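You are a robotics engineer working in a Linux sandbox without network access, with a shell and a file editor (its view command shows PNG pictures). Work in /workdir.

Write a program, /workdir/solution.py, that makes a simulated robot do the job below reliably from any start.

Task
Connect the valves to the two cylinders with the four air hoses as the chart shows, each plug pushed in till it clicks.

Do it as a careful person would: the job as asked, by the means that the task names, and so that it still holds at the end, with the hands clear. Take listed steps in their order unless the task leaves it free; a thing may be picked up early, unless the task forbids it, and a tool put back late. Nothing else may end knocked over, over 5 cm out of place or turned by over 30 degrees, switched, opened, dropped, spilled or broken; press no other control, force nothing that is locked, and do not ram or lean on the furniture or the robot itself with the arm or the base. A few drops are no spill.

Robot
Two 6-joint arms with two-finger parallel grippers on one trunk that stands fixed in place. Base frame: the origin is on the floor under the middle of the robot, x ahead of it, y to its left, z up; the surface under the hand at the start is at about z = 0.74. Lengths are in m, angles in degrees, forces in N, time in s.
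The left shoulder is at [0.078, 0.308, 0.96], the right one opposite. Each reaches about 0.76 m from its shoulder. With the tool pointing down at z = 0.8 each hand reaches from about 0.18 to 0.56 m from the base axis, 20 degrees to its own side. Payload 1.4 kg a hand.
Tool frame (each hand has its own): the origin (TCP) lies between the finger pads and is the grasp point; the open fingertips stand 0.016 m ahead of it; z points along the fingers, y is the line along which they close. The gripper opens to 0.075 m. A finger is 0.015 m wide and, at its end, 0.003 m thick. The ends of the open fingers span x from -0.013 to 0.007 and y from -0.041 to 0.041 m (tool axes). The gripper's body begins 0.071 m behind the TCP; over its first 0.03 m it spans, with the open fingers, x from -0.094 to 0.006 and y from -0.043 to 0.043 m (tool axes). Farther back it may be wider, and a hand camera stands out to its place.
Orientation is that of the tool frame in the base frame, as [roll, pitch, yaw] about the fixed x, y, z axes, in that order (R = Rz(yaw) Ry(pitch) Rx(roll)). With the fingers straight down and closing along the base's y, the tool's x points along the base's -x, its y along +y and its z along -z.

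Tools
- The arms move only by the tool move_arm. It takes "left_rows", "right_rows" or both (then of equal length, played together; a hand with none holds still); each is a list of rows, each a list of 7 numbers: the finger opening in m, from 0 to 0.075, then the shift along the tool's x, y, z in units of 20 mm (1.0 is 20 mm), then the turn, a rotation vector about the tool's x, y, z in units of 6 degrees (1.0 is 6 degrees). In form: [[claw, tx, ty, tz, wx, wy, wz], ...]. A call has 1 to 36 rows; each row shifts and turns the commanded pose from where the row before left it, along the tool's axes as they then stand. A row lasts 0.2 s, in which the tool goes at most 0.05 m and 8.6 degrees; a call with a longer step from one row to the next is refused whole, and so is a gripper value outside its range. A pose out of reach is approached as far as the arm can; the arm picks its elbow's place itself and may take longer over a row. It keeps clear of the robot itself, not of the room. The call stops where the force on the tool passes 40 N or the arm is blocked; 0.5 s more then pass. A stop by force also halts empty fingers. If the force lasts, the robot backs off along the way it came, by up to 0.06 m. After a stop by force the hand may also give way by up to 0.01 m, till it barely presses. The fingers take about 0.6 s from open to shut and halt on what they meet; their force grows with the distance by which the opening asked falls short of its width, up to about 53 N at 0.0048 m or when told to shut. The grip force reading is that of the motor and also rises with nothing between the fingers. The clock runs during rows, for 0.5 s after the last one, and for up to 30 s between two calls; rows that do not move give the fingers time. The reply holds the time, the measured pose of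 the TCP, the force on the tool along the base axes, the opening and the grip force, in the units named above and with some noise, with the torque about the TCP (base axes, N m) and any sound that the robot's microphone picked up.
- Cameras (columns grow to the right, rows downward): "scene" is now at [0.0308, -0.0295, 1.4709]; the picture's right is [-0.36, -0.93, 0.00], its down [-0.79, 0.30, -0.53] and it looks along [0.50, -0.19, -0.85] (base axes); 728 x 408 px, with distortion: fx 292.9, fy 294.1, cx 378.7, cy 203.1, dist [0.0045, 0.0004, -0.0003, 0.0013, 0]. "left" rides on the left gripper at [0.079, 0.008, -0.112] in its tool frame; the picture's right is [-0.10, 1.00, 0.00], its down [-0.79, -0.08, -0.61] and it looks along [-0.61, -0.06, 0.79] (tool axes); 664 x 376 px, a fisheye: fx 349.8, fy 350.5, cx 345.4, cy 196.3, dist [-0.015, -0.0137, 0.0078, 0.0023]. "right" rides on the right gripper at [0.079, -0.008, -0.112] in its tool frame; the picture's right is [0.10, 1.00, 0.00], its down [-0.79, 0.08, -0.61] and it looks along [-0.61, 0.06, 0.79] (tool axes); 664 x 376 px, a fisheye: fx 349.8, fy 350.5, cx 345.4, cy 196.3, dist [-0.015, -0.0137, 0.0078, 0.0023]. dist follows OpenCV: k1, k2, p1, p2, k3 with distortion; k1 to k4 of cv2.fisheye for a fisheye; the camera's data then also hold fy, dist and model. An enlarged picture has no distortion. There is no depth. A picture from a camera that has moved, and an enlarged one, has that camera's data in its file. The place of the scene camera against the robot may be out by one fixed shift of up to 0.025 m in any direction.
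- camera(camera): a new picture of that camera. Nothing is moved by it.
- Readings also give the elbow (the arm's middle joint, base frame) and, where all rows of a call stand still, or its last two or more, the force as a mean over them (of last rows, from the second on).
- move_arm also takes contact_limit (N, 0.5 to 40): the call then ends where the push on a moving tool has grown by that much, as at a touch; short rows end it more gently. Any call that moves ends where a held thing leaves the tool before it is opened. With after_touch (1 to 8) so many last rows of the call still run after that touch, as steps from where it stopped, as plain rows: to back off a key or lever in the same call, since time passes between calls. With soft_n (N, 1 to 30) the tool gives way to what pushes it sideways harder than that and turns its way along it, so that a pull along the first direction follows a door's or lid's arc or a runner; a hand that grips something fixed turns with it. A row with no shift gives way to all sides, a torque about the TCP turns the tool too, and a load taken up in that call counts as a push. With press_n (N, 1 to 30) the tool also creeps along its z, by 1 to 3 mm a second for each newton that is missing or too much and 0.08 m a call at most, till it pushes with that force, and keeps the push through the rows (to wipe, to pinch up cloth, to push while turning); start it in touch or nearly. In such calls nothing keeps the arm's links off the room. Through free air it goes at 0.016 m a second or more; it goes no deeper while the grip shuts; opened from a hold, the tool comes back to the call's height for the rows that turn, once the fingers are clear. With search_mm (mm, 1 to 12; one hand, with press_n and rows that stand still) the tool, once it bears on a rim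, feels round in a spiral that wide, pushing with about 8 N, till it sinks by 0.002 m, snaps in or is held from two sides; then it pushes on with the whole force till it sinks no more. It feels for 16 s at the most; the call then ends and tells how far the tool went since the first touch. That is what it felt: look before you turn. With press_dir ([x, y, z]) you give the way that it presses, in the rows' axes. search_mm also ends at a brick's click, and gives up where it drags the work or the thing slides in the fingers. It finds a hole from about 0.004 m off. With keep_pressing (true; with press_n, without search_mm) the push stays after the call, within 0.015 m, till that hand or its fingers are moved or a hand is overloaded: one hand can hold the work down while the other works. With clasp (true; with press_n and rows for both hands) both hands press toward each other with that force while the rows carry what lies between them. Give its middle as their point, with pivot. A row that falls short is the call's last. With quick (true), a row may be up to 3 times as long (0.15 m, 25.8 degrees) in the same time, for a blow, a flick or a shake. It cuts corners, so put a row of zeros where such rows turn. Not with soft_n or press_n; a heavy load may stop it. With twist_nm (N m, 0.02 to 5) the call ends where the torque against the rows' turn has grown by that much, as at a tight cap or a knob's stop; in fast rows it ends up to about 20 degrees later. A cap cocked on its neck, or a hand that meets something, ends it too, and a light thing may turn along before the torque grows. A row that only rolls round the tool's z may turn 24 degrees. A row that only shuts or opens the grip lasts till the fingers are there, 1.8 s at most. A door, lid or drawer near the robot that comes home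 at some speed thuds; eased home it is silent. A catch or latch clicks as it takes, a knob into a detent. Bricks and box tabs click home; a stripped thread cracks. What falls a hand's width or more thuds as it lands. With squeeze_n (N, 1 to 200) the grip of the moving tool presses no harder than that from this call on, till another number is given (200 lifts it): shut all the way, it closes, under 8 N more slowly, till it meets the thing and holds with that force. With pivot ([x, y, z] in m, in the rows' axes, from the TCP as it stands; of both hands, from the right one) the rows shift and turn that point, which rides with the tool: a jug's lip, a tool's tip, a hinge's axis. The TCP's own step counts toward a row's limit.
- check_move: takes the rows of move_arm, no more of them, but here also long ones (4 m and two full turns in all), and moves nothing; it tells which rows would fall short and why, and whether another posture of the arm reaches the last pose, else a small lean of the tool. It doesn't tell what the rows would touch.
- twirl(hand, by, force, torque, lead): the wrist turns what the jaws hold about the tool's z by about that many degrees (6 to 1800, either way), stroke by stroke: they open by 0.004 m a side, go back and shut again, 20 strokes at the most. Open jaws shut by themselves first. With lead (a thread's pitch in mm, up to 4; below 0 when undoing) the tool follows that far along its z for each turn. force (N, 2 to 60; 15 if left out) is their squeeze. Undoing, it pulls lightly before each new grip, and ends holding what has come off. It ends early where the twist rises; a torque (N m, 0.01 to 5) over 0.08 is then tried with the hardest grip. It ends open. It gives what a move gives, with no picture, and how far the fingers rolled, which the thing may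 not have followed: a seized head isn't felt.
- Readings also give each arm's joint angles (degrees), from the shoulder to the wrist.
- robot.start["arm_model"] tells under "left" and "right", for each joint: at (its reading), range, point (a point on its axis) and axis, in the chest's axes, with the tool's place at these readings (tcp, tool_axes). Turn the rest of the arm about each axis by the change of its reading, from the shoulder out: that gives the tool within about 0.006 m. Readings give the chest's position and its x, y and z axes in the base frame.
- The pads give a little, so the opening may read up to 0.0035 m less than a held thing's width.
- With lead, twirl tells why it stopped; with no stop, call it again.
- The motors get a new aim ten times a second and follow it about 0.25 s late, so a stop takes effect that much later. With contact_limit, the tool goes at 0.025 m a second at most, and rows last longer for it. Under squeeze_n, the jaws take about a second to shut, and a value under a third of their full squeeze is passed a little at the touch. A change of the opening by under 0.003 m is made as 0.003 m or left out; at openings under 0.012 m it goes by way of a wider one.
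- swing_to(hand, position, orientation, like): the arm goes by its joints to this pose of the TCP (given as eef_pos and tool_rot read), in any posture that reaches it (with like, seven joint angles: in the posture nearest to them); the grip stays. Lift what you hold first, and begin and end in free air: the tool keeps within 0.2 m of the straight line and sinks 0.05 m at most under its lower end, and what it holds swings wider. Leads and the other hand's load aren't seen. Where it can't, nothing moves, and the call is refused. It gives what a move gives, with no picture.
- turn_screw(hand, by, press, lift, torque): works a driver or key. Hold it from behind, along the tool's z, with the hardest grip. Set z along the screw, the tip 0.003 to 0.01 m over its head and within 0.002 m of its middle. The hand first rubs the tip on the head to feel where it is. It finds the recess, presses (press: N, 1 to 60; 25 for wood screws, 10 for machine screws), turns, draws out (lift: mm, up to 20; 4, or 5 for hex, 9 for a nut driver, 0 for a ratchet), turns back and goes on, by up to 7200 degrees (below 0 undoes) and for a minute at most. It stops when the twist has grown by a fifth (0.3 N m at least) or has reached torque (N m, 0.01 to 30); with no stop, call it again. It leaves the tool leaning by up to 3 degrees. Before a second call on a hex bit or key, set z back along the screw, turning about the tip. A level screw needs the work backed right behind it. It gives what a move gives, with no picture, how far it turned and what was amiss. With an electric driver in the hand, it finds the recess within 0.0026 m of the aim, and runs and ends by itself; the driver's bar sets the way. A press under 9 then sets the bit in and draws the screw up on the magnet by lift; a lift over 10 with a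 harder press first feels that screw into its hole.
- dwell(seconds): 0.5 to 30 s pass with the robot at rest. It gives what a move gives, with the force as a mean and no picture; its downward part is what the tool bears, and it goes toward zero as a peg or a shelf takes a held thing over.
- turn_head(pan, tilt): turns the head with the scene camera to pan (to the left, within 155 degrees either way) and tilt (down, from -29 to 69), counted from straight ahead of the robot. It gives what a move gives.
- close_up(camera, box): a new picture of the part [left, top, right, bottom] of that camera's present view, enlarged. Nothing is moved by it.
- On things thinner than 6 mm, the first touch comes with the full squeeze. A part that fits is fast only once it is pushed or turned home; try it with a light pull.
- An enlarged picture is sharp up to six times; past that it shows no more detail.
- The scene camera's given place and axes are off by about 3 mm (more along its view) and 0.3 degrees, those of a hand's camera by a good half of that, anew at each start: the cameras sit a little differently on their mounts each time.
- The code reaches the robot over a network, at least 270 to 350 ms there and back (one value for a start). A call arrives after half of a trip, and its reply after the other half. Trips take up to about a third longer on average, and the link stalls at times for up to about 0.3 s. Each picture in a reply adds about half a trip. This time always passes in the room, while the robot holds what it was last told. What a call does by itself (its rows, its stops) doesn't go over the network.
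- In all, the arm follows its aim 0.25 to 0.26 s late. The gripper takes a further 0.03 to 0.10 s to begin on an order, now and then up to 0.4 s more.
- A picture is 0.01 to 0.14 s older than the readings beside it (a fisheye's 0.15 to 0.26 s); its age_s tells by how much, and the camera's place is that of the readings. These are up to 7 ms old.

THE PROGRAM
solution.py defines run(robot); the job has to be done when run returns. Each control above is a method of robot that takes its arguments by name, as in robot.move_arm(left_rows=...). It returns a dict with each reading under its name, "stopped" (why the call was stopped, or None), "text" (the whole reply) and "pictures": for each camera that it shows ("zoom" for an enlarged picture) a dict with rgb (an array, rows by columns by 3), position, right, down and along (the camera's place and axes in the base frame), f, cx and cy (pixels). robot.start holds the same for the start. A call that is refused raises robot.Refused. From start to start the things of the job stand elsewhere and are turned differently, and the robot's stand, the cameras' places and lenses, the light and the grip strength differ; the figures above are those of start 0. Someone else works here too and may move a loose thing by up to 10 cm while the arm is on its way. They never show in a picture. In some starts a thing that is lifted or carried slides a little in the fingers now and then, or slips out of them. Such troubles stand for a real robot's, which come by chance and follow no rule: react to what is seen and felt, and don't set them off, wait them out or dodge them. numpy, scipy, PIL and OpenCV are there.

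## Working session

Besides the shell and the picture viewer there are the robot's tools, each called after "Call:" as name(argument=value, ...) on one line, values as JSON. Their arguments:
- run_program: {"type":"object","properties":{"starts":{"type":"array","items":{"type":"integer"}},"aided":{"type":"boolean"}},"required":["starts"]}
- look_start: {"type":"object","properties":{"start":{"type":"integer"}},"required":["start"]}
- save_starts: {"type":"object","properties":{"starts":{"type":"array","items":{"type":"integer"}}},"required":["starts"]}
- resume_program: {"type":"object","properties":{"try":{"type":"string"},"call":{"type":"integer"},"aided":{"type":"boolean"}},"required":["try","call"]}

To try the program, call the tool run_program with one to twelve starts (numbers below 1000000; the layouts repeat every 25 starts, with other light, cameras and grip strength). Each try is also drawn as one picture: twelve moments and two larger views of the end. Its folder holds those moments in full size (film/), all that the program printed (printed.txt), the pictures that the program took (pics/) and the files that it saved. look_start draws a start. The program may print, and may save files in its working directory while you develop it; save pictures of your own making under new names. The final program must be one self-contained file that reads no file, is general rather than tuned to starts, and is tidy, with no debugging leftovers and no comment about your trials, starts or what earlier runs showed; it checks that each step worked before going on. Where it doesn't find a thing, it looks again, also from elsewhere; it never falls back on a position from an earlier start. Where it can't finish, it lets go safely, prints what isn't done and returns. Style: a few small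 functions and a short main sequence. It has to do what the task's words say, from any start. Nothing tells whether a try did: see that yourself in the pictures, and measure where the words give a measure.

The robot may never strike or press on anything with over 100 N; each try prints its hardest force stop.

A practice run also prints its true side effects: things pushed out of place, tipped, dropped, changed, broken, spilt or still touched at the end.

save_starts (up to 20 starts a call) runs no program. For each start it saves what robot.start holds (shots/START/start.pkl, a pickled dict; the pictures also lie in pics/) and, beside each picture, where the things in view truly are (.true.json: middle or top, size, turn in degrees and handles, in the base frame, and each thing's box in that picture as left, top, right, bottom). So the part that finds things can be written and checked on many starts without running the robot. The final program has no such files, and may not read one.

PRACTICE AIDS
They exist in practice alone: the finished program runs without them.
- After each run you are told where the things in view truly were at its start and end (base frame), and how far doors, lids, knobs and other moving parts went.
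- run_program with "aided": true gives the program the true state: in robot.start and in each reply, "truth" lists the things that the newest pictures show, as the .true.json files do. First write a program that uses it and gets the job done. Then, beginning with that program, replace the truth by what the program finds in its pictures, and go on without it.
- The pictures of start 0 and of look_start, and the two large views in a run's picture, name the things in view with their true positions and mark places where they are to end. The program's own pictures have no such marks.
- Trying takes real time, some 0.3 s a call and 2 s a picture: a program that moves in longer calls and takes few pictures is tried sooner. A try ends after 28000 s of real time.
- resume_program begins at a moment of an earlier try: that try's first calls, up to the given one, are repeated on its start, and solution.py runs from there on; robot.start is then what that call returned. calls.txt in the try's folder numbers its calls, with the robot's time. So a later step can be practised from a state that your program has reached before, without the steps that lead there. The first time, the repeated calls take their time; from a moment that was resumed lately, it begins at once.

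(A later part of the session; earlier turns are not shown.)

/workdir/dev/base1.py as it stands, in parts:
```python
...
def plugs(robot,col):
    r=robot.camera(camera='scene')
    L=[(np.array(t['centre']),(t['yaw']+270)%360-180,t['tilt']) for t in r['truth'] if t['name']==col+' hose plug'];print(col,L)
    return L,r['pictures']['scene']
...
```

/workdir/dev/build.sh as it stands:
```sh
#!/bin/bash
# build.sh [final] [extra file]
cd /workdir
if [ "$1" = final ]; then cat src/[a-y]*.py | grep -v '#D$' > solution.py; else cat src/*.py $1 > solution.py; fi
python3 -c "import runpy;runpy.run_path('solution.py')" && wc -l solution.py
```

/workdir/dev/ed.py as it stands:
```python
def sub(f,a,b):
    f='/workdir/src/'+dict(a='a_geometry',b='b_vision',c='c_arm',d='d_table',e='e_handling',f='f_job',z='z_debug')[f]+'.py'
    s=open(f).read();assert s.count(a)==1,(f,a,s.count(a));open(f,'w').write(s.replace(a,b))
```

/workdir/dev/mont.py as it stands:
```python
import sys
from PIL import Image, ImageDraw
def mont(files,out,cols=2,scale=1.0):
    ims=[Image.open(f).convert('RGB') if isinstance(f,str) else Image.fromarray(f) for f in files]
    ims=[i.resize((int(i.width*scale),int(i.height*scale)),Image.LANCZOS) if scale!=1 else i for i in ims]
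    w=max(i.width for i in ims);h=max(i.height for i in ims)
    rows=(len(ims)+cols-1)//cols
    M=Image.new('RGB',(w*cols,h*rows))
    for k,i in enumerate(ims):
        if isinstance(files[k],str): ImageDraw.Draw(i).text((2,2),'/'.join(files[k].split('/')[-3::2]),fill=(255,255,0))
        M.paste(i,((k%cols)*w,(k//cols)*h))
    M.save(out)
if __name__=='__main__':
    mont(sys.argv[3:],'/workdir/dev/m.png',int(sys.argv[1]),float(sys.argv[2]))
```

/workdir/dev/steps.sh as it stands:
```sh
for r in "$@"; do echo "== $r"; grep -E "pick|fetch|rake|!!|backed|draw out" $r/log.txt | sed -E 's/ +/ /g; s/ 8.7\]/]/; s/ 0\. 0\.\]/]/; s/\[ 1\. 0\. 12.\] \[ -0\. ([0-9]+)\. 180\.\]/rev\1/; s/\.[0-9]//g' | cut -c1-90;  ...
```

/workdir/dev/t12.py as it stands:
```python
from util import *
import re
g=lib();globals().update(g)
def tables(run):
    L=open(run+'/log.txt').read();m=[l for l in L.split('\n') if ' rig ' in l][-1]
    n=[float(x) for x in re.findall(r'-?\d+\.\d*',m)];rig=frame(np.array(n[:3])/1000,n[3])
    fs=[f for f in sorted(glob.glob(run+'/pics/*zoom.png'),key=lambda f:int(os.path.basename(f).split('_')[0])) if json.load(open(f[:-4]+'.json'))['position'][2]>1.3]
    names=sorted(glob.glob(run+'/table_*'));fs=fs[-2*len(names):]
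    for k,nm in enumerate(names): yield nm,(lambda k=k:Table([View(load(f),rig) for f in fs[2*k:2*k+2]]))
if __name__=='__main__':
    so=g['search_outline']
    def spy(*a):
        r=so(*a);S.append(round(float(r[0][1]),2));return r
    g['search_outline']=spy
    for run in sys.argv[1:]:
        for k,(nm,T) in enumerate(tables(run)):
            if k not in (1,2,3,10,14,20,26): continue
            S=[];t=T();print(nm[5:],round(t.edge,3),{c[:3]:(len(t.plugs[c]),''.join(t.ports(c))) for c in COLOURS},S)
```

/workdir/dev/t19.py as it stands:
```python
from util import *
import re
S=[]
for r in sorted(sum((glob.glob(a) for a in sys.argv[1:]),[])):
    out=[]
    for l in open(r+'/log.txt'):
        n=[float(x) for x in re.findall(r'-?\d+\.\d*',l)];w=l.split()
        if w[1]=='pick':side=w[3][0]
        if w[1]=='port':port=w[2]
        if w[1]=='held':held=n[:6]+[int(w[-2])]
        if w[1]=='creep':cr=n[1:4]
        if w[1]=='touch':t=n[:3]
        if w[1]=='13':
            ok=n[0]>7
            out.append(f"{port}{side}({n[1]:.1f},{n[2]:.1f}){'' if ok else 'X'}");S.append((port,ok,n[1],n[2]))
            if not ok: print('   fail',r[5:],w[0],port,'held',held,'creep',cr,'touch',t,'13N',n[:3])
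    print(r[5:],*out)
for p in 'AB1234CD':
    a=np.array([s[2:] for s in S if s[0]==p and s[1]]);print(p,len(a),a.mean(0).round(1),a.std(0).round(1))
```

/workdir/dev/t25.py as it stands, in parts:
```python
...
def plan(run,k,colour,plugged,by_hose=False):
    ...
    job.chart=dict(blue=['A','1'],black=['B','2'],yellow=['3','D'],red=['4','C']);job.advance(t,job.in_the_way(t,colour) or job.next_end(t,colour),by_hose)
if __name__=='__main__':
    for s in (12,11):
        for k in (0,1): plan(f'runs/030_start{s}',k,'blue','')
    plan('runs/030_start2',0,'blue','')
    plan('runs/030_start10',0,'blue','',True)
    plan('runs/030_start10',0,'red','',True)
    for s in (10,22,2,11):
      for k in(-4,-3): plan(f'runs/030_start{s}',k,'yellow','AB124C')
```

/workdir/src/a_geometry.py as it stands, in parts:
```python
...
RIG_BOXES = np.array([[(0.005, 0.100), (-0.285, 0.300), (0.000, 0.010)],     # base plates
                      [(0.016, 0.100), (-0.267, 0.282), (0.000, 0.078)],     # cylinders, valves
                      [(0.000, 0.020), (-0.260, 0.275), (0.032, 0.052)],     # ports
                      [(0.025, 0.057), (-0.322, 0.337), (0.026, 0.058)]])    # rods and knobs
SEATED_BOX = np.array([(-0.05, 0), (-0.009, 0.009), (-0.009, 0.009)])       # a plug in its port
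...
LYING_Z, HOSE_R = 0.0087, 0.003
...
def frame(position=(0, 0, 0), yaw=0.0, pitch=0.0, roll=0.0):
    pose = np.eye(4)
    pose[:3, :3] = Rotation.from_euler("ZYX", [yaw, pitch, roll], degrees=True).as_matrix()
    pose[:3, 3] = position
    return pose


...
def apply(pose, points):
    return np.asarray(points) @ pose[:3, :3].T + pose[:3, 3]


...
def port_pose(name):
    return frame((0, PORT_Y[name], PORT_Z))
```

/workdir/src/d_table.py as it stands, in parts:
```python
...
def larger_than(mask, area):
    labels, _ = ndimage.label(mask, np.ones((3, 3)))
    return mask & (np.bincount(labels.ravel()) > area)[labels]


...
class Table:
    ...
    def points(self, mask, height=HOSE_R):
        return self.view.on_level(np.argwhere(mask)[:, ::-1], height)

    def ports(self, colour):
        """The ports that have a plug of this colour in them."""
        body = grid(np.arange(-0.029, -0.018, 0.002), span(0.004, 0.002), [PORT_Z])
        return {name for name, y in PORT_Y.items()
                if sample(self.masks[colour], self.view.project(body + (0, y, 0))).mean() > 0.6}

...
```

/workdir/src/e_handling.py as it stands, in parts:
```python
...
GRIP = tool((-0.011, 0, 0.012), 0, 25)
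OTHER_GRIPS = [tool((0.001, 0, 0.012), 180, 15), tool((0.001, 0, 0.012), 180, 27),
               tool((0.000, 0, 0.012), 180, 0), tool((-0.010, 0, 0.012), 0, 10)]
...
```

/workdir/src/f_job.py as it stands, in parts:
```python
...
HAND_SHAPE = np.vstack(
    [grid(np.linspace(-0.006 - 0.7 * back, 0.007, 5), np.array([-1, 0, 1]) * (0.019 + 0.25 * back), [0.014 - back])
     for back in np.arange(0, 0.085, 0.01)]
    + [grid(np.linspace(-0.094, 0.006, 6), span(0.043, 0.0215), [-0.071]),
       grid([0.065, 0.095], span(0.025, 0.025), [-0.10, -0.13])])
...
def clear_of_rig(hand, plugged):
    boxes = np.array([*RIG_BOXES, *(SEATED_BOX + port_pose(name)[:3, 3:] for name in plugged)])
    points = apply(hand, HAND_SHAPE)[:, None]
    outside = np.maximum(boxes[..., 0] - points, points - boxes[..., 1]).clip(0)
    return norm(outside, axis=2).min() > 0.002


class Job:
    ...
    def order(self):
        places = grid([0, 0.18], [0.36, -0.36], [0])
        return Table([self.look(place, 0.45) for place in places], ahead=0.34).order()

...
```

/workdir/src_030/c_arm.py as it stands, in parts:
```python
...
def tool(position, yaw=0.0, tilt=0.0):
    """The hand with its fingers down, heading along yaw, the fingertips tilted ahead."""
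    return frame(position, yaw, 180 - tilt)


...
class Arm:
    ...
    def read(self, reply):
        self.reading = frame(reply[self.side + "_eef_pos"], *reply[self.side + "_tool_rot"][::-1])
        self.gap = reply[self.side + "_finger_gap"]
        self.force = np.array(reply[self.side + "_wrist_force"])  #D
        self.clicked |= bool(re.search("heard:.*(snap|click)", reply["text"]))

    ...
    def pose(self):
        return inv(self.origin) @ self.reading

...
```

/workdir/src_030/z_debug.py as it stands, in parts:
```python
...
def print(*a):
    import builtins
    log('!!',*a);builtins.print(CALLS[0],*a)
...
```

View /workdir/dev/m.png

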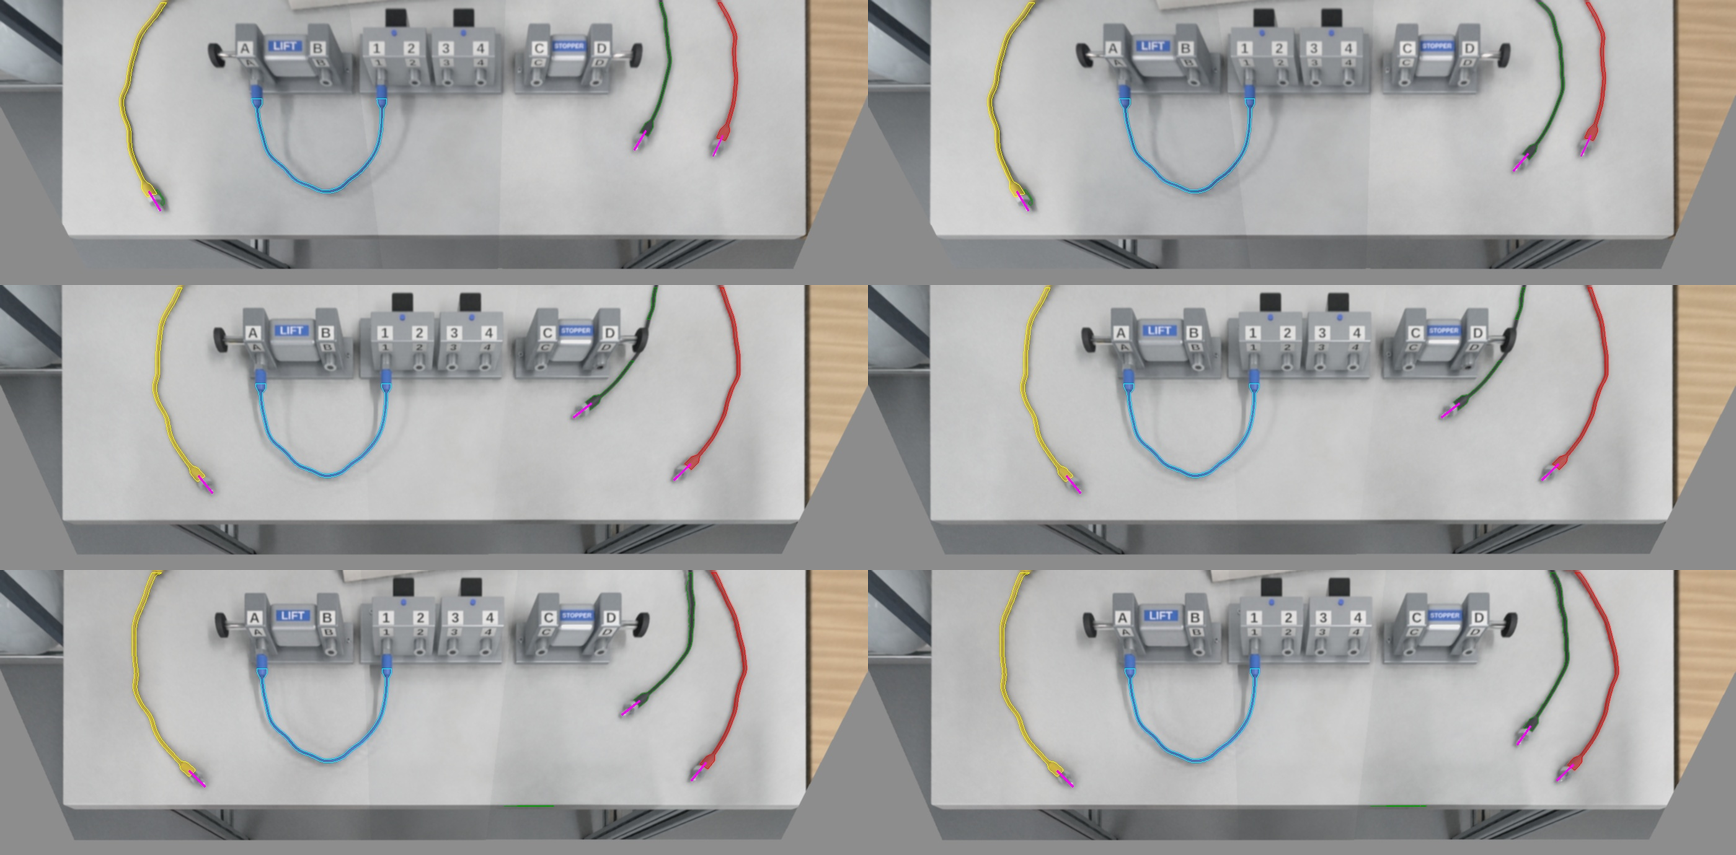

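```bash
cd /workdir && sed -n '/^111/,/^119/p' runs/032_start113/log.txt | cut -c1-160; cat > dev/t27.py <<'EOF'
from t12 import *
import t12
g['Table'].find_plugs=lambda s,m:[]
for run in sorted(glob.glob(sys.argv[1])):
    big=[];small=[]
    for k,(nm,T) in enumerate(tables(run)):
        if k not in (0,4,6,8,14): continue
        t=T();top=t.view.rgb.max(2);lab,n=ndimage.label(t.hoses['black'],np.ones((3,3)))
        for i in range(1,n+1):
            m=lab==i;(big if m.sum()>700 else small).append((int(m.sum()),round(float(np.percentile(top[m],20)),2),tuple((t.points(m).mean(0)[:2]*100).round().astype(int).tolist())))
    print(run[5:],[b[1] for b in big],sorted({s[2]:s for s in small}.values(),key=lambda s:s[1]))
EOF
python3 dev/t27.py 'runs/03[02]*'
```

```text
111 pick black right [ -36.2 -250.     8.7] [130.   0.   0.] [ 1.  0. 12.] [ -0.  15. 180.] for B
113   loose [ -30.6 -250.8    8.8] [125.7  -0.9   0. ] 137
115   loose [ -30.3 -252.2    9.1] [125.6  -1.2   0. ] 126
118   down [-1.6 -1.  -7.8] [-0.2 -0.3 -0.1] 7.9 [-5.3  0.7  7.6]
118 !! The black hose: the fingers stand on something.
121 pick black right [ -36.2 -250.     8.7] [130.   0.   0.] [ 1.  0. 12.] [ -0.  15. 180.] for B
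123   loose [ -30.3 -250.2    8.8] [125.7  -0.4   0. ] 141
125   loose [ -30.4 -252.6    9.3] [125.6  -1.2   0. ] 125
128   down [ 1.3 -2.2 -6.6] [-0.5  0.4  0.4] 6.1 [-5.1 -0.1  7.2]
128 !! The black hose: the fingers stand on something.
131 !! The black hose: it can't be gripped.
133 pick black right [ -36.2 -250.     8.7] [130.   0.   0.] [ 1.  0. 12.] [ -0.  15. 180.] for B
135   loose [ -30.8 -249.9    8.9] [126.  -1.   0.] 145
137   loose [ -31.  -251.9    9.1] [125.7  -1.4   0. ] 128
140   down [ 0.5  0.1 -8.1] [-0.6  0.1 -0.1] 7.7 [-5.   2.5  8. ]
140 !! The black hose: the fingers stand on something.
143 !! The black hose: it can't be gripped.
147 pick red right [-133.  -408.     8.7] [135.   0.   0.] [ 1.  0. 12.] [ -0.  15. 180.] for 4
149   loose [-124.5 -409.7    8. ] [133.8   0.2   0. ] 130
151   loose [-125.2 -411.1    8.5] [133.7   0.1   0. ] 120
154   down [-0.3 -0.1  0.5] [-0.1 -0.4 -0.2] 0 [-0.3  0.1  1.6]
155   gap 0.0144 [-1.  -0.4  1.5]
155   lay [-165.     0.     8.7] [120.   0.   0.] 0.094
161 pick red right [-167.6    4.9    8.7] [105.   0.   0.] fwd for 4
163   loose [-170.1    6.4   12.1] [101.7  -5.4   0. ] 143
165   loose [-168.6    5.6   13.2] [102.6  -4.6   0. ] 117
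168   down [1.7 1.8 0.2] [ 0.1  0.1 -0. ] 0 [-1.7 -0.1  0.1]
169   gap 0.0144 [-0.4 -0.5 -0.3]
172   port 4 [ 2.9 -2.2  1.2] [-1.9  0.5  2.5] 553
173   held [-0.4  0.3  3.2] [-0.1  1.4 -0. ] 95 0.0144
174     creep -0.021 [-25.7   0.4  -1.5] [ 0.1  0.4 -0.1] [0. 0. 0.]
175     creep -0.016 [-18.    0.5  -1.2] [ 0.1 -0.1 -0. ] [-2.4 -0.2  0.5]
176     creep -0.011 [-10.2  -0.3  -0. ] [ 0.1 -0.3 -0. ] [-3.6 -0.4  0.3]
177   port 4 [ 3.2 -2.   1.8] [-1.8  0.6  2.5] 494
178   held [-0.4  0.   3. ] [0.  1.5 0. ] 99 0.0144
178   port 4 [ 3.3 -2.2  1.8] [-1.8  0.6  2.5] 87
179     creep -0.008 [-7.8 -0.2  0.1] [ 0.  -0.1 -0.1] [-3.3 -0.3  0. ]
180     creep -0.005 [-5.   0.2  1.8] [ 0.  -0.1 -0.1] [-3.2 -0.2  0. ]
181     creep -0.002 [-2.2  0.4 -0.6] [-0.  -0.1 -0.2] [-2.8 -0.3  0.8]
182   touch [ 3.5 -0.3  0.1] [ 0.2  0.9 -0.3] [-2.8  0.8  0.8]
183   13 N [10.6 -0.   0.7] [0.6 1.6 0.1] [-0.9 -0.1  2.9] False
184      >> ['heard: snap'] [0.3, -0.7, -1.3] [0.7, 1.1, 1.7]
184   push 24 [14.9  1.2  0.7] [0.3 0.7 0.5] [0.7 1.1 1.7] True
185   pull [12.9  2.7 -0.2] [0.5 0.5 0.4] [ 2.6 -0.4  3.7]
191 pick red right [ -57.  -317.1    8.7] [-30.   0.   0.] fwd for C
193   loose [ -49.8 -317.8    7.5] [-30.9  -1.4   0. ] 139
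195   loose [ -49.6 -317.9    8.1] [-30.8  -1.2   0. ] 124
198   down [ 0.2 -0.2 -0.3] [-0.2  0.3 -0.4] 0.2 [-0.9 -0.4 -0.2]
199   gap 0.0144 [-0.6  0.2  0.1]
201   port C [2.5 0.7 1. ] [-1.6  0.1  2.6] 538
202   held [ 2.4 -0.  -0.2] [-0.2 -0.6 -0. ] 96 0.0144
203     creep -0.021 [-26.4  -1.8   2.1] [ 0.1  0.6 -0.3] [0. 0. 0.]
204     creep -0.016 [-16.8  -0.4   2.3] [ 0.1  0.1 -0.1] [-1.9  0.9  2.3]
205     creep -0.011 [-13.8  -0.5   0.2] [ 0.   0.2 -0.2] [-1.7  1.1  3.5]
206   port C [ 3.4 -1.5  1.3] [-1.8  0.3  2.6] 474
207   held [-1.4  0.3  2.3] [-0.   0.6 -0. ] 104 0.0144
207   port C [ 3.3 -1.6  1.4] [-1.8  0.3  2.6] 76
208     creep -0.008 [-8.6 -0.7  0.9] [0.2 0.4 0. ] [-2.9  1.4  4.2]
209     creep -0.005 [-5.7  0.   0.4] [0.2 0.3 0. ] [-2.9  1.8  4.9]
210     creep -0.002 [-0.9  0.1  1.6] [ 0.  -0.3  0.2] [-3.1  1.9  5.3]
211     creep -0.002 [-0.7  1.   1.4] [ 0.1 -0.4  0. ] [-2.3  1.8  5.7]
212     creep -0.002 [-2.2 -0.4  0. ] [0.  0.1 0.3] [-1.6  1.4  5.9]
213   touch [ 2.2 -0.1 -0.4] [-0.   1.  -0.1] [-3.1 -1.2  1.6]
214   13 N [11.  -0.1  1.1] [ 0.1  1.3 -0. ] [-1.1  0.9  3.5] False
215      >> ['heard: snap', 'stopped in row 14 (right hand): the arm was blocked; the commanded pose is now the measured one'] [-1.1, -1.0, 0.3] [1.9, 0.5, -3.1
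216   push 24 [15.8 -0.2  0.6] [-0.5  0.4  0.1] [-5.  -1.1  9.4] True
217   pull [14.2  1.8  0.2] [-0.2  0.1  0.1] [-0.9 -1.1  6.9]
225 pick yellow left [-151.8  375.4    8.7] [-140.    0.    0.] [ 1.  0. 12.] [ -0.  15. 180.] for D
227   loose [-150.5  371.9    7. ] [-140.2   -0.3    0. ] 127
229   loose [-149.4  371.6    8.7] [-140.3   -1.5    0. ] 129
232   down [-0.6  0.7 -0.3] [ 0.1 -0.3 -0.2] 0.4 [-0.9 -0.1 -0.2]
233   gap 0.0144 [-0.4  0.4  2.6]
233   lay [-165.     0.     8.7] [-120.    0.    0.] 0.063
235      >> ["stopped in row 1 (left hand): the force on the tool changed by as much as was asked; the commanded pose now lies on the row's line, as far along a
239 pick black right [ -34.2 -231.2    8.7] [120.   0.   0.] [ 1.  0. 12.] [ -0.  27. 180.] for B
241   loose [ -30.  -231.5    8.6] [120.7  -3.1   0. ] 139
243   loose [ -30.1 -232.3    9.6] [120.4  -3.3   0. ] 133
246   down [-0.7  0.6 -0.2] [ 0.  -0.3 -0.1] 0.4 [-0.5 -0.2  0.6]
247   gap 0.0144 [ 0.2  0.6 -0.7]
247   lay [ -90.  -380.     8.7] [150.   0.   0.] 0.109
253 pick yellow left [-167.6    4.9    8.7] [-95.   0.   0.] fwd for D
255   loose [-169.1    5.3   13.3] [-97.    6.5  -0. ] 132
257   loose [-169.1    5.2   15.1] [-97.4   6.5   0. ] 139
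260   down [ 2.2 -3.   1.7] [-0.1 -0.2  0.4] 0 [-0.5  0.4 -0.2]
261   gap 0.0144 [-0.4 -0.1  0.1]
261   lay [-75.  -20.    8.7] [-20.   0.   0.] 0.031
267 pick yellow right [-99.5 -29.6   8.7] [-35.   0.   0.] fwd for D
269   loose [-94.4 -30.3   9.4] [-39.2  -0.3   0. ] 138
271   loose [-94.2 -31.3  10. ] [-39.2   0.2   0. ] 137
274   down [ 0.7 -1.9  0.6] [-0.1  0.   0.2] 0 [-1.2 -0.8  0.3]
275   gap 0.0144 [-0.4 -0.8 -0.5]
278   port D [3.3 0.  1.1] [-1.5 -0.5  2.6] 350
279   held [-1.1  0.2  2.6] [-0.2  0.2 -0. ] 93 0.0144
280     creep -0.021 [-24.8  -2.2  -2.4] [-0.4  0.7 -0.4] [0. 0. 0.]
281     creep -0.016 [-16.5  -1.4  -0.5] [-0.1 -0.1 -0.1] [-2.1  0.9 -0.1]
282     creep -0.011 [-11.5  -0.5  -0.5] [ 0.  -0.3 -0.1] [-2.4  1.6 -0.3]
283   port D [ 4.3 -1.2  0.9] [-1.5 -0.4  2.6] 250
284   held [-1.2  0.2  2.7] [-0.1  0.2  0. ] 103 0.0144
284   port D [ 4.2 -1.3  1. ] [-1.5 -0.4  2.6] 69
285     creep -0.008 [-8.1  0.7 -0.5] [ 0.1  0.1 -0.1] [-2.8  1.8 -0.5]
286     creep -0.005 [-5.7 -0.3  0.1] [ 0.   0.1 -0.1] [-3.   1.5 -0.6]
287     creep -0.002 [-2.4 -1.2 -0.2] [-0.1  0.1  0.2] [-3.2  1.7 -0.4]
288   touch [ 3.1  1.  -0.1] [0.1 1.1 0.2] [-3.   0.2  1.5]
289   13 N [10.8 -0.5  0.6] [-0.1  1.1  0.1] [-0.9  0.1  2.1] False
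290      >> ['heard: snap', 'stopped in row 14 (right hand): the arm was blocked; the commanded pose is now the measured one'] [0.2, 0.3, -0.3] [0.2, 0.4, -3.6]
291   push 24 [15.6  0.1  0.8] [-0.   0.5  0. ] [-3.3 -0.2  1.3] True
292   pull [14.4 -0.1  0.3] [-0.2  0.1  0. ] [0.  0.2 3.5]
298 pick yellow right [-157.7    4.9    8.7] [60.  0.  0.] fwd for 3
300   loose [-158.4    9.    11.2] [57.7 -3.6  0. ] 137
302   loose [-158.2    8.7   11.9] [57.9 -2.9  0. ] 108
305   down [1.2 0.9 1.1] [ 0.1  0.1 -0. ] 0 [-0.6 -1.4  1.3]
306   gap 0.0144 [-0.5  0.6 -0.1]
308   port 3 [ 2.2 -2.   1.9] [-1.9  0.7  2.4] 415
309   held [-1.6  0.2  3.3] [0.2 0.1 0. ] 97 0.0144
310     creep -0.021 [-25.8   0.    1.7] [-0.1 -0.1 -0.2] [0. 0. 0.]
311     creep -0.016 [-18.6   1.   -0.6] [-0.1 -0.2 -0.2] [-1.8 -0.   1.7]
312     creep -0.011 [-11.7  -0.    0.6] [-0.1  0.2  0.2] [-3.2 -0.6  1.9]
313   port 3 [ 2.8 -1.7  2.9] [-1.8  0.8  2.5] 406
314   held [-2.3  0.6  3.7] [-0.   0.2 -0. ] 111 0.0144
314   port 3 [ 2.8 -1.8  2.9] [-1.8  0.9  2.4] 86
315     creep -0.008 [-9.5  0.8  0.8] [-0.  -0.1  0.1] [-3.4 -0.6  2.4]
316     creep -0.005 [-4.8  0.2  0.2] [ 0.1 -0.1  0.1] [-3.9 -1.   3.1]
317     creep -0.002 [-2.   0.7  0.7] [ 0.   0.3 -0.1] [-3.7 -1.   3.1]
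318   touch [2.9 0.  0.3] [ 0.3  1.7 -0.6] [-2.6 -0.2  1.3]
319   13 N [10.7  0.1  1. ] [ 0.9  1.9 -0.6] [-3.3 -0.9  5.2] False
320      >> ['heard: snap'] [0.3, -0.5, 0.1] [-0.4, 0.4, 1.2]
320   push 24 [14.7  0.9  1. ] [0.4 1.  0.1] [-0.4  0.4  1.2] True
321   pull [12.3  3.   0.2] [0.8 1.3 0.1] [2.5 0.2 2.4]
327 !! Not done: no hose in port B, 2.
030_start10 [0.22, 0.22, 0.23, 0.22, 0.22] [(274, 0.3, (-1, 30))]
030_start11 [0.2, 0.21, 0.26, 0.25, 0.25] [(95, 0.39, (0, 5))]
030_start12 [0.21, 0.21, 0.23, 0.24, 0.24] [(321, 0.21, (13, -32))]
030_start17 [0.25, 0.26, 0.26] [(338, 0.21, (13, -35)), (653, 0.22, (-1, -30))]
030_start18 [0.22, 0.22, 0.26, 0.26, 0.26] [(289, 0.22, (13, -36))]
030_start19 [0.2, 0.2, 0.2, 0.2, 0.24] []
030_start2 [0.23, 0.23, 0.25, 0.25, 0.25] [(268, 0.24, (12, -32)), (167, 0.38, (-1, 4))]
030_start22 [0.21, 0.21, 0.25, 0.25, 0.25] [(382, 0.19, (13, -33)), (94, 0.39, (0, 4))]
032_start104 [0.23, 0.26, 0.26, 0.26, 0.26] [(176, 0.23, (12, -31))]
032_start106 [0.2, 0.2, 0.23, 0.24, 0.24, 0.24] [(212, 0.19, (-16, 11))]
032_start109 [0.23, 0.23, 0.23, 0.23, 0.23] [(109, 0.38, (-16, 44))]
032_start113 [0.23, 0.22, 0.22, 0.22] [(146, 0.2, (3, -30)), (284, 0.22, (13, -35)), (282, 0.22, (13, -34)), (536, 0.24, (-2, -25))]
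032_start115 [0.22, 0.22, 0.26, 0.26, 0.28] [(666, 0.24, (-15, 11)), (638, 0.25, (-4, 17))]
032_start120 [0.21, 0.21, 0.2, 0.2, 0.2] [(163, 0.39, (-22, -16)), (142, 0.39, (-22, -15))]
032_start124 [0.22, 0.22, 0.25, 0.25, 0.25] [(288, 0.22, (13, -33))]
032_start127 [0.21, 0.21, 0.22, 0.23, 0.25, 0.24] [(277, 0.15, (3, -30)), (319, 0.2, (12, -32)), (647, 0.22, (-4, 16)), (111, 0.38, (0, 4))]
032_start136 [0.2, 0.2, 0.2, 0.24, 0.25] []
032_start137 [0.21, 0.21, 0.25, 0.25, 0.24] [(296, 0.21, (13, -31))]
032_start167 [0.28] [(259, 0.22, (13, -35)), (668, 0.24, (-1, -30)), (596, 0.24, (-15, 11)), (647, 0.25, (-5, 17))]
032_start168 [0.24, 0.27, 0.27, 0.27, 0.27] [(103, 0.21, (-22, 27)), (284, 0.22, (13, -36)), (148, 0.32, (-1, -15)), (251, 0.32, (-1, -1)), (230, 0.33, (-1, -6))]
```

```bash
cd /workdir && cat > dev/t26.py <<'EOF'
from t25 import *
show=g['show']
def clearance(hand,plugged):
    boxes = np.array([*RIG_BOXES, *(SEATED_BOX + port_pose(name)[:3, 3:] for name in plugged)])
    points = apply(hand, HAND_SHAPE)[:, None]
    outside = norm(np.maximum(boxes[..., 0] - points, points - boxes[..., 1]).clip(0),axis=2)
    i,j=np.unravel_index(outside.argmin(),outside.shape)
    return f'{outside.min()*1000:.0f}/{j}'
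for p in (frame((-0.036,-0.25,LYING_Z),130),frame((-0.045,0.264,LYING_Z),-135),frame((-0.033,0.262,LYING_Z),-122),frame((-0.033,0.24,LYING_Z),-104),frame((-0.036,0.262,LYING_Z),5),frame((-0.04,-0.235,LYING_Z),116)):
    print(show(p),[clearance(p@gr,'') for gr in [GRIP,*OTHER_GRIPS,tool((0.001,0,0.012),180,35),frame(roll=-15)@OTHER_GRIPS[0],frame(roll=15)@OTHER_GRIPS[0]]])
EOF
python3 dev/t26.py; ls runs/032_start113/pics | sed -n '60,100p' | tr '\n' ' '; sed -n '108,120p' runs/032_start113/calls.txt | cut -c1-100; grep -h 'down' runs/03[02]*/log.txt | sed -E 's/.*\] ([0-9.]+) \[.*/\1/' | sort -n | awk '{a[int($1)]++} END{for(k in a) print k,a[k]}' | sort -n | tr '\n' ';'
```

```text
[ -36.  -250.     8.7] [130.   0.   0.] ['0/2', '2/2', '6/2', '0/2', '0/2', '8/2', '10/2', '0/2']
[-45.  264.    8.7] [-135.    0.    0.] ['0/2', '7/2', '14/2', '0/1', '7/2', '18/2', '0/2', '18/2']
[-33.  262.    8.7] [-122.    0.    0.] ['0/2', '0/2', '2/2', '0/2', '0/2', '4/2', '0/2', '8/2']
[-33.  240.    8.7] [-104.    0.    0.] ['0/2', '1/2', '3/2', '0/2', '0/2', '4/2', '0/2', '12/2']
[-36.  262.    8.7] [5. 0. 0.] ['26/2', '15/1', '0/1', '26/2', '15/2', '0/1', '17/1', '5/1']
[ -40.  -235.     8.7] [116.   0.   0.] ['0/2', '4/2', '9/2', '0/2', '3/2', '11/2', '16/2', '0/2']
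094_zoom.png 098_zoom.json 098_zoom.png 100_zoom.json 100_zoom.png 109_zoom.json 109_zoom.png 117_zoom.json 117_zoom.png 118_zoom.json 118_zoom.png 134_zoom.json 134_zoom.png 135_zoom.json 135_zoom.png 136_zoom.json 136_zoom.png 137_zoom.json 137_zoom.png 140_zoom.json 140_zoom.png 142_zoom.json 142_zoom.png 147_zoom.json 147_zoom.png 148_zoom.json 148_zoom.png 151_zoom.json 151_zoom.png 153_zoom.json 153_zoom.png 159_zoom.json 159_zoom.png 160_zoom.json 160_zoom.png 161_zoom.json 161_zoom.png 162_zoom.json 162_zoom.png 164_zoom.json 164_zoom.png 108 257.7 s close_up
109 258.3 s close_up
110 259.9 s close_up
111 260.6 s close_up
112 266.3 s move_arm
113 266.7 s close_up
114 271.2 s move_arm
115 271.5 s close_up
116 273.6 s move_arm
117 274.6 s move_arm
118 275.9 s move_arm
119 279.8 s move_arm
120 280.2 s close_up
0 229;1 19;2 9;3 3;4 1;5 2;6 2;7 3;8 18;9 1;11 5;12 13;19 1;
```

```bash
cd /workdir/dev && python3 - <<'EOF'
from ed import sub
sub('d','''        self.hoses = {colour: larger_than(self.masks[colour] & top, 90) for colour in COLOURS}
''','''        self.hoses = {colour: self.find_hose(self.masks[colour] & top) for colour in COLOURS}
''')
sub('d','''    def find_plugs(self''','''    def find_hose(self, mask):
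        """The largest group of patches that are darker than shadows and lie near each other."""
        deep = larger_than(mask & (self.view.grey < 0.32), 30)
        mask = larger_than(ndimage.binary_propagation(deep, mask=mask), 90)
        groups, _ = ndimage.label(ndimage.distance_transform_edt(~mask) < 500 * HIDDEN)
        return mask & (groups == np.bincount(groups[mask], minlength=1).argmax())

    def find_plugs(self''')
sub('d','''np.where(apart < 0.04, apart''','''np.where(apart < HIDDEN, apart''')
sub('a','''COLOURS = ''','''HIDDEN = 0.08           # the longest stretch of a hose that a knob or a plug can hide
COLOURS = ''')
sub('e','''               tool((0.000, 0, 0.012), 180, 0), tool((-0.010, 0, 0.012), 0, 10)]
''','''               tool((0.000, 0, 0.012), 180, 0), tool((-0.010, 0, 0.012), 0, 10),
               *(frame(roll=lean) @ tool((0.001, 0, 0.012), 180, 20) for lean in (-15, 15))]
''')
sub('f','''def clear_of_rig(hand, plugged):
''','''def clearance(hand, plugged):
    """How far the hand is from the rig and from the plugs in these ports."""
''')
sub('f','''axis=2).min() > 0.002''','''axis=2).min()''')
sub('f','''        return ((arm, grip) for grip in grips for arm in arms
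                if clear_of_rig(plug @ grip, self.plugged)
''','''        grips = sorted(grips, key=lambda grip: -min(clearance(plug @ grip, self.plugged), 0.008))
        return ((arm, grip) for grip in grips for arm in arms
                if clearance(plug @ grip, self.plugged) > 0.002
''')
sub('f','''and clear_of_rig(place @ grip, self.plugged)''','''and clearance(place @ grip, self.plugged) > 0.008''')
sub('f','''min(along[-1] - 0.01, 0.16)''','''min(along[-1] - 0.01, 0.22)''')
sub('f','''        if end.anchor:
            x, y, turn = -0.12''','''        beside = np.array([-0.09 + 0.8 * behind, end.side * 0.38])
        if end.anchor:
            x, y, turn = -0.12''')
sub('f','''        elif end.aside or behind and end.side * arm.pose[1, 3] > 0.22:
            x, y, turn = -0.09 + 0.8 * behind, end.side * 0.38, 150
''','''        elif end.aside or behind and 0.03 < norm(arm.pose[:2, 3] - beside) < 0.2:
            x, y, turn = *beside, 150
''')
sub('f','''for colour in job.order():''','''for colour in job.order() * 2:      # the second round checks the first and makes up for it''')
EOF
cd ..; dev/build.sh; cat > dev/t24.py <<'EOF'
# compare Table of src_030 with current
from t12 import *
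import t12
old={}
for f in sorted(glob.glob('/workdir/src_030/[a-y]*.py')): exec(open(f).read(),old)
new=t12.Table
for run in sorted(glob.glob(sys.argv[1])):
    mx={c:0 for c in COLOURS}
    for k,(nm,T) in enumerate(tables(run)):
        if k not in (0,4,6,9,13): continue
        t12.Table=old['Table'];a=T();t12.Table=new;b=T()
        d=[(c,int(b.hoses[c].sum()-a.hoses[c].sum()),(a.points(a.hoses[c]&~b.hoses[c]).mean(0)[:2]*100).round().tolist(),len(a.plugs[c]),len(b.plugs[c])) for c in COLOURS if larger_than(a.hoses[c]&~b.hoses[c],80).any() or len(a.plugs[c])!=len(b.plugs[c])]
        for c in COLOURS:
            if a.hoses[c].any(): mx[c]=max(mx[c],round(float(np.percentile(b.view.grey[a.hoses[c]],20)),2))
        if d: print(nm[5:-4],d)
    print(run[5:],list(mx.values()))
EOF
python3 dev/t24.py 'runs/032*'
```

```text
1119 solution.py
032_start104 [0.29, 0.25, 0.31, 0.27]
032_start106 [0.27, 0.23, 0.28, 0.21]
032_start109/table_0018 [('black', -130, [-16.0, 43.0], 1, 1)]
032_start109/table_0097 [('black', -122, [-16.0, 44.0], 1, 1)]
032_start109/table_0117 [('black', -133, [-16.0, 41.0], 1, 1)]
032_start109/table_0147 [('black', -136, [-16.0, 42.0], 1, 1)]
032_start109/table_0187 [('black', -137, [-16.0, 42.0], 1, 1)]
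032_start109 [0.25, 0.21, 0.26, 0.2]
032_start113 [0.29, 0.21, 0.29, 0.25]
032_start115 [0.29, 0.24, 0.31, 0.24]
032_start120/table_0018 [('black', -157, [-22.0, -16.0], 1, 1)]
032_start120/table_0094 [('black', -149, [-22.0, -16.0], 1, 1)]
032_start120/table_0114 [('black', -152, [-22.0, -16.0], 1, 1)]
032_start120/table_0144 [('black', -151, [-22.0, -16.0], 1, 1)]
032_start120/table_0184 [('black', -152, [-22.0, -16.0], 1, 1)]
032_start120 [0.27, 0.2, 0.22, 0.22]
032_start124 [0.29, 0.24, 0.3, 0.25]
032_start127/table_0186 [('black', -117, [-1.0, 5.0], 0, 0)]
032_start127/table_0275 [('black', -118, [-1.0, 5.0], 0, 0)]
032_start127 [0.27, 0.21, 0.27, 0.23]
032_start136 [0.27, 0.22, 0.28, 0.25]
032_start137 [0.27, 0.23, 0.29, 0.23]
032_start167 [0.3, 0.25, 0.31, 0.24]
032_start168/table_0018 [('blue', -301, [12.0, 33.0], 1, 1)]
032_start168/table_0106 [('blue', -300, [12.0, 33.0], 1, 1)]
032_start168/table_0122 [('blue', -302, [12.0, 33.0], 1, 1)]
032_start168/table_0185 [('blue', -301, [12.0, 33.0], 1, 1), ('black', -350, [-1.0, -9.0], 0, 0)]
032_start168/table_0274 [('black', -113, [-20.0, 25.0], 0, 0)]
032_start168 [0.25, 0.26, 0.31, 0.3]
```

```bash
cd /workdir/dev && python3 - <<'EOF'
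from ed import sub
sub('d','''self.find_hose(self.masks[colour] & top) for''','''self.find_hose(colour, top) for''')
sub('d','''    def find_hose(self, mask):
        """The largest group of patches that are darker than shadows and lie near each other."""
        deep = larger_than(mask & (self.view.grey < 0.32), 30)
        mask = larger_than(ndimage.binary_propagation(deep, mask=mask), 90)
''','''    def find_hose(self, colour, top):
        """The largest group of patches of this colour that lie near each other."""
        mask = larger_than(self.masks[colour] & top, 90)
        if colour == "black":       # shadows have no core as dark as this
            mask = ndimage.binary_propagation(larger_than(mask & (self.view.grey < 0.33), 30), mask=mask)
''')
sub('a','HIDDEN = 0.08 ','HIDDEN = 0.10 ')
EOF
cd ..; dev/build.sh; python3 - <<'EOF'
s=open('dev/t25.py').read()
s=s[:s.index("if __name__")]+'''if __name__=='__main__':
    for s in (109,113,120): plan(f'runs/032_start{s}',5,'black','A1')
    plan(f'runs/032_start113',5,'black','A1',True)
    plan('runs/030_start2',0,'blue','')
    plan('runs/032_start168',0,'yellow','')
    plan('runs/030_start12',13,'yellow','AB124C')
'''
open('dev/t25.py','w').write(s)
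EOF
python3 dev/t25.py; sh dev/steps.sh runs/032_start{127,168,167,113} | grep -v "^ *[0-9]* pick .* fwd for" ; python3 dev/t19.py 'runs/032*' | tail -12
```

```text
1120 solution.py
runs/032_start109/table_0107.jpg
pick black right [ -91.5 -359.     8.7] [140.   0.   0.] [ 1.  0. 12.] [ -0.  15. 180.] for B
  lay [-165.     0.     8.7] [130.   0.   0.] 0.097
runs/032_start113/table_0121.jpg
pick black right [ -36.2 -250.     8.7] [130.   0.   0.] [ 1.   3.1 11.6] [ -5.4  19.3 164.1] for B
  lay [-165.     0.     8.7] [120.   0.   0.] 0.094
runs/032_start120/table_0104.jpg
pick black right [ -94.6 -358.5    8.7] [145.   0.   0.] [ 1.  0. 12.] [ -0.  15. 180.] for B
  lay [-165.     0.     8.7] [120.   0.   0.] 0.093
runs/032_start113/table_0121.jpg
fetch black right [  66.6 -329.9    8.7] [158.3   0.    0. ] 0.13000000000000003
  lay [  14.  -380.     8.7] [150.   0.   0.] 0.073
runs/030_start2/table_0014.jpg
pick blue left [-31.2 273.2   8.7] [-120.    0.    0.] [ 1.  -3.1 11.6] [   5.4   19.3 -164.1] for 1
  lay [-165.     0.     8.7] [-130.    0.    0.] 0.144
runs/032_start168/table_0018.jpg
pick yellow left [-32.3 248.7   8.7] [-105.    0.    0.] [ 1.  -3.1 11.6] [   5.4   19.3 -164.1] for D
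  lay [-165.     0.     8.7] [-130.    0.    0.] 0.144
runs/030_start12/table_0257.jpg
fetch yellow left [ 76.2 333.9   8.7] [-167.5    0.     0. ] 0.14
  lay [ 22.  380.    8.7] [-160.    0.    0.] 0.063
== runs/032_start127
 18 fetch blue left [ 59 363] [-151 0. 0. ] 03000000000000003
 28 pick blue left [-73 316] [-120.] rev15 for 1
 37 backed out
 84 backed out
108 pick black right [-152 -201.] [120.] rev15 for B
186 pick red right [ -40 -306] [130.] rev15 for 4
254 draw out [ 57. -1 -10] [-1. 7 0] [-1 -1 -0]
275 pick yellow left [-202 261] [-140.] [-10. 0. 12.] [180. 10. 180.] for D
343 backed out
366 !! All eight plugs clicked in.
== runs/032_start168
 18 pick black right [ -50 -242] [125.] rev15 for B
108 pick red right [ -99 -458] [150.] rev15 for 4
161 backed out
185 pick yellow left [-32 248] [-105.] rev27 for D
253 backed out
276 pick blue left [-203 272] [-140.] [ 0. 0. 12.] [ -0. 0. 180.] for 1
285 backed out
352 !! All eight plugs clicked in.
== runs/032_start167
 18 pick blue left [-53 324.] [-135.] rev15 for 1
 95 pick red right [-132 -289] [135.] rev15 for 4
148 backed out
172 pick black right [ -37 -283] [145.] rev15 for B
239 backed out
262 pick yellow left [-98 432] [-140.] rev15 for D
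285 !! The yellow hose: the left arm: stopped in row 11 (left hand): the held thing left t
342 backed out
364 !! All eight plugs clicked in.
== runs/032_start113
 18 pick blue left [-81 276] [-140.] rev15 for 1
 87 draw out [29. 2 -0] [ 0 1 -0] [ 0 -0 -0]
111 pick black right [ -36 -250.] [130.] rev15 for B
118 !! The black hose: the fingers stand on something.
121 pick black right [ -36 -250.] [130.] rev15 for B
128 !! The black hose: the fingers stand on something.
131 !! The black hose: it can't be gripped.
133 pick black right [ -36 -250.] [130.] rev15 for B
140 !! The black hose: the fingers stand on something.
143 !! The black hose: it can't be gripped.
147 pick red right [-133. -408.] [135.] rev15 for 4
225 pick yellow left [-151 375] [-140.] rev15 for D
239 pick black right [ -34 -231] [120.] rev27 for B
327 !! Not done: no hose in port B, 2.
032_start136 1l(1.2,-0.4) Al(2.0,-1.6) Br(-0.7,-1.5) 2r(-1.0,-1.8) 4r(-0.4,-2.4) Cr(-0.2,-2.3) Dr(1.6,-1.0) 3r(-0.4,-2.3)
032_start137 1l(0.8,-0.2) Al(0.4,-0.3) Bl(0.6,-0.5) 2r(0.3,1.1) 4r(0.5,1.0) Cr(-0.2,1.3) Dr(1.3,1.8) 3r(1.0,1.1)
032_start167 1l(0.7,-1.4) Al(-0.1,-1.6) 4r(-0.7,-1.1) Cr(0.1,0.0) Bl(1.0,-1.7) 2l(0.8,-1.6) Dr(-0.5,-0.2) 3r(-0.6,-0.6)
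032_start168 Bl(0.8,-1.4) 2r(-0.2,-0.3) 4r(0.6,0.3) Cr(1.8,0.1) Dr(0.3,-0.7) 3r(0.9,0.3) 1l(0.4,-1.2) Al(0.3,-1.6)
A 13 [ 0.7 -1.2] [1.1 2.6]
B 9 [ 0.4 -0.7] [0.6 1. ]
1 12 [ 0.7 -0.2] [0.5 0.9]
2 9 [-0.4 -0.6] [0.6 0.8]
3 12 [-0.1 -0.1] [0.6 0.9]
4 12 [ 0. -0.] [0.6 1. ]
C 12 [0.  0.2] [0.7 0.9]
D 12 [-0.1  0. ] [0.9 0.8]
```

```bash
cd /workdir && python3 - <<'EOF'
import sys;sys.path.insert(0,'dev')
from util import *
ims=[]
for s,ks in ((127,(0,1,2,3,4,15)),(168,(9,10,11,12,13,15)),(124,(0,1,2,3,13,15)),(137,(0,1,2,3,15,16))):
    fs=sorted(glob.glob(f'runs/032_start{s}/table_*'))
    ims+=[cv2.imread(fs[k])[:420,230:800,::-1] for k in ks]
mont(ims,'dev/m.png',6,0.56)
EOF
```

```text
(no output)
```

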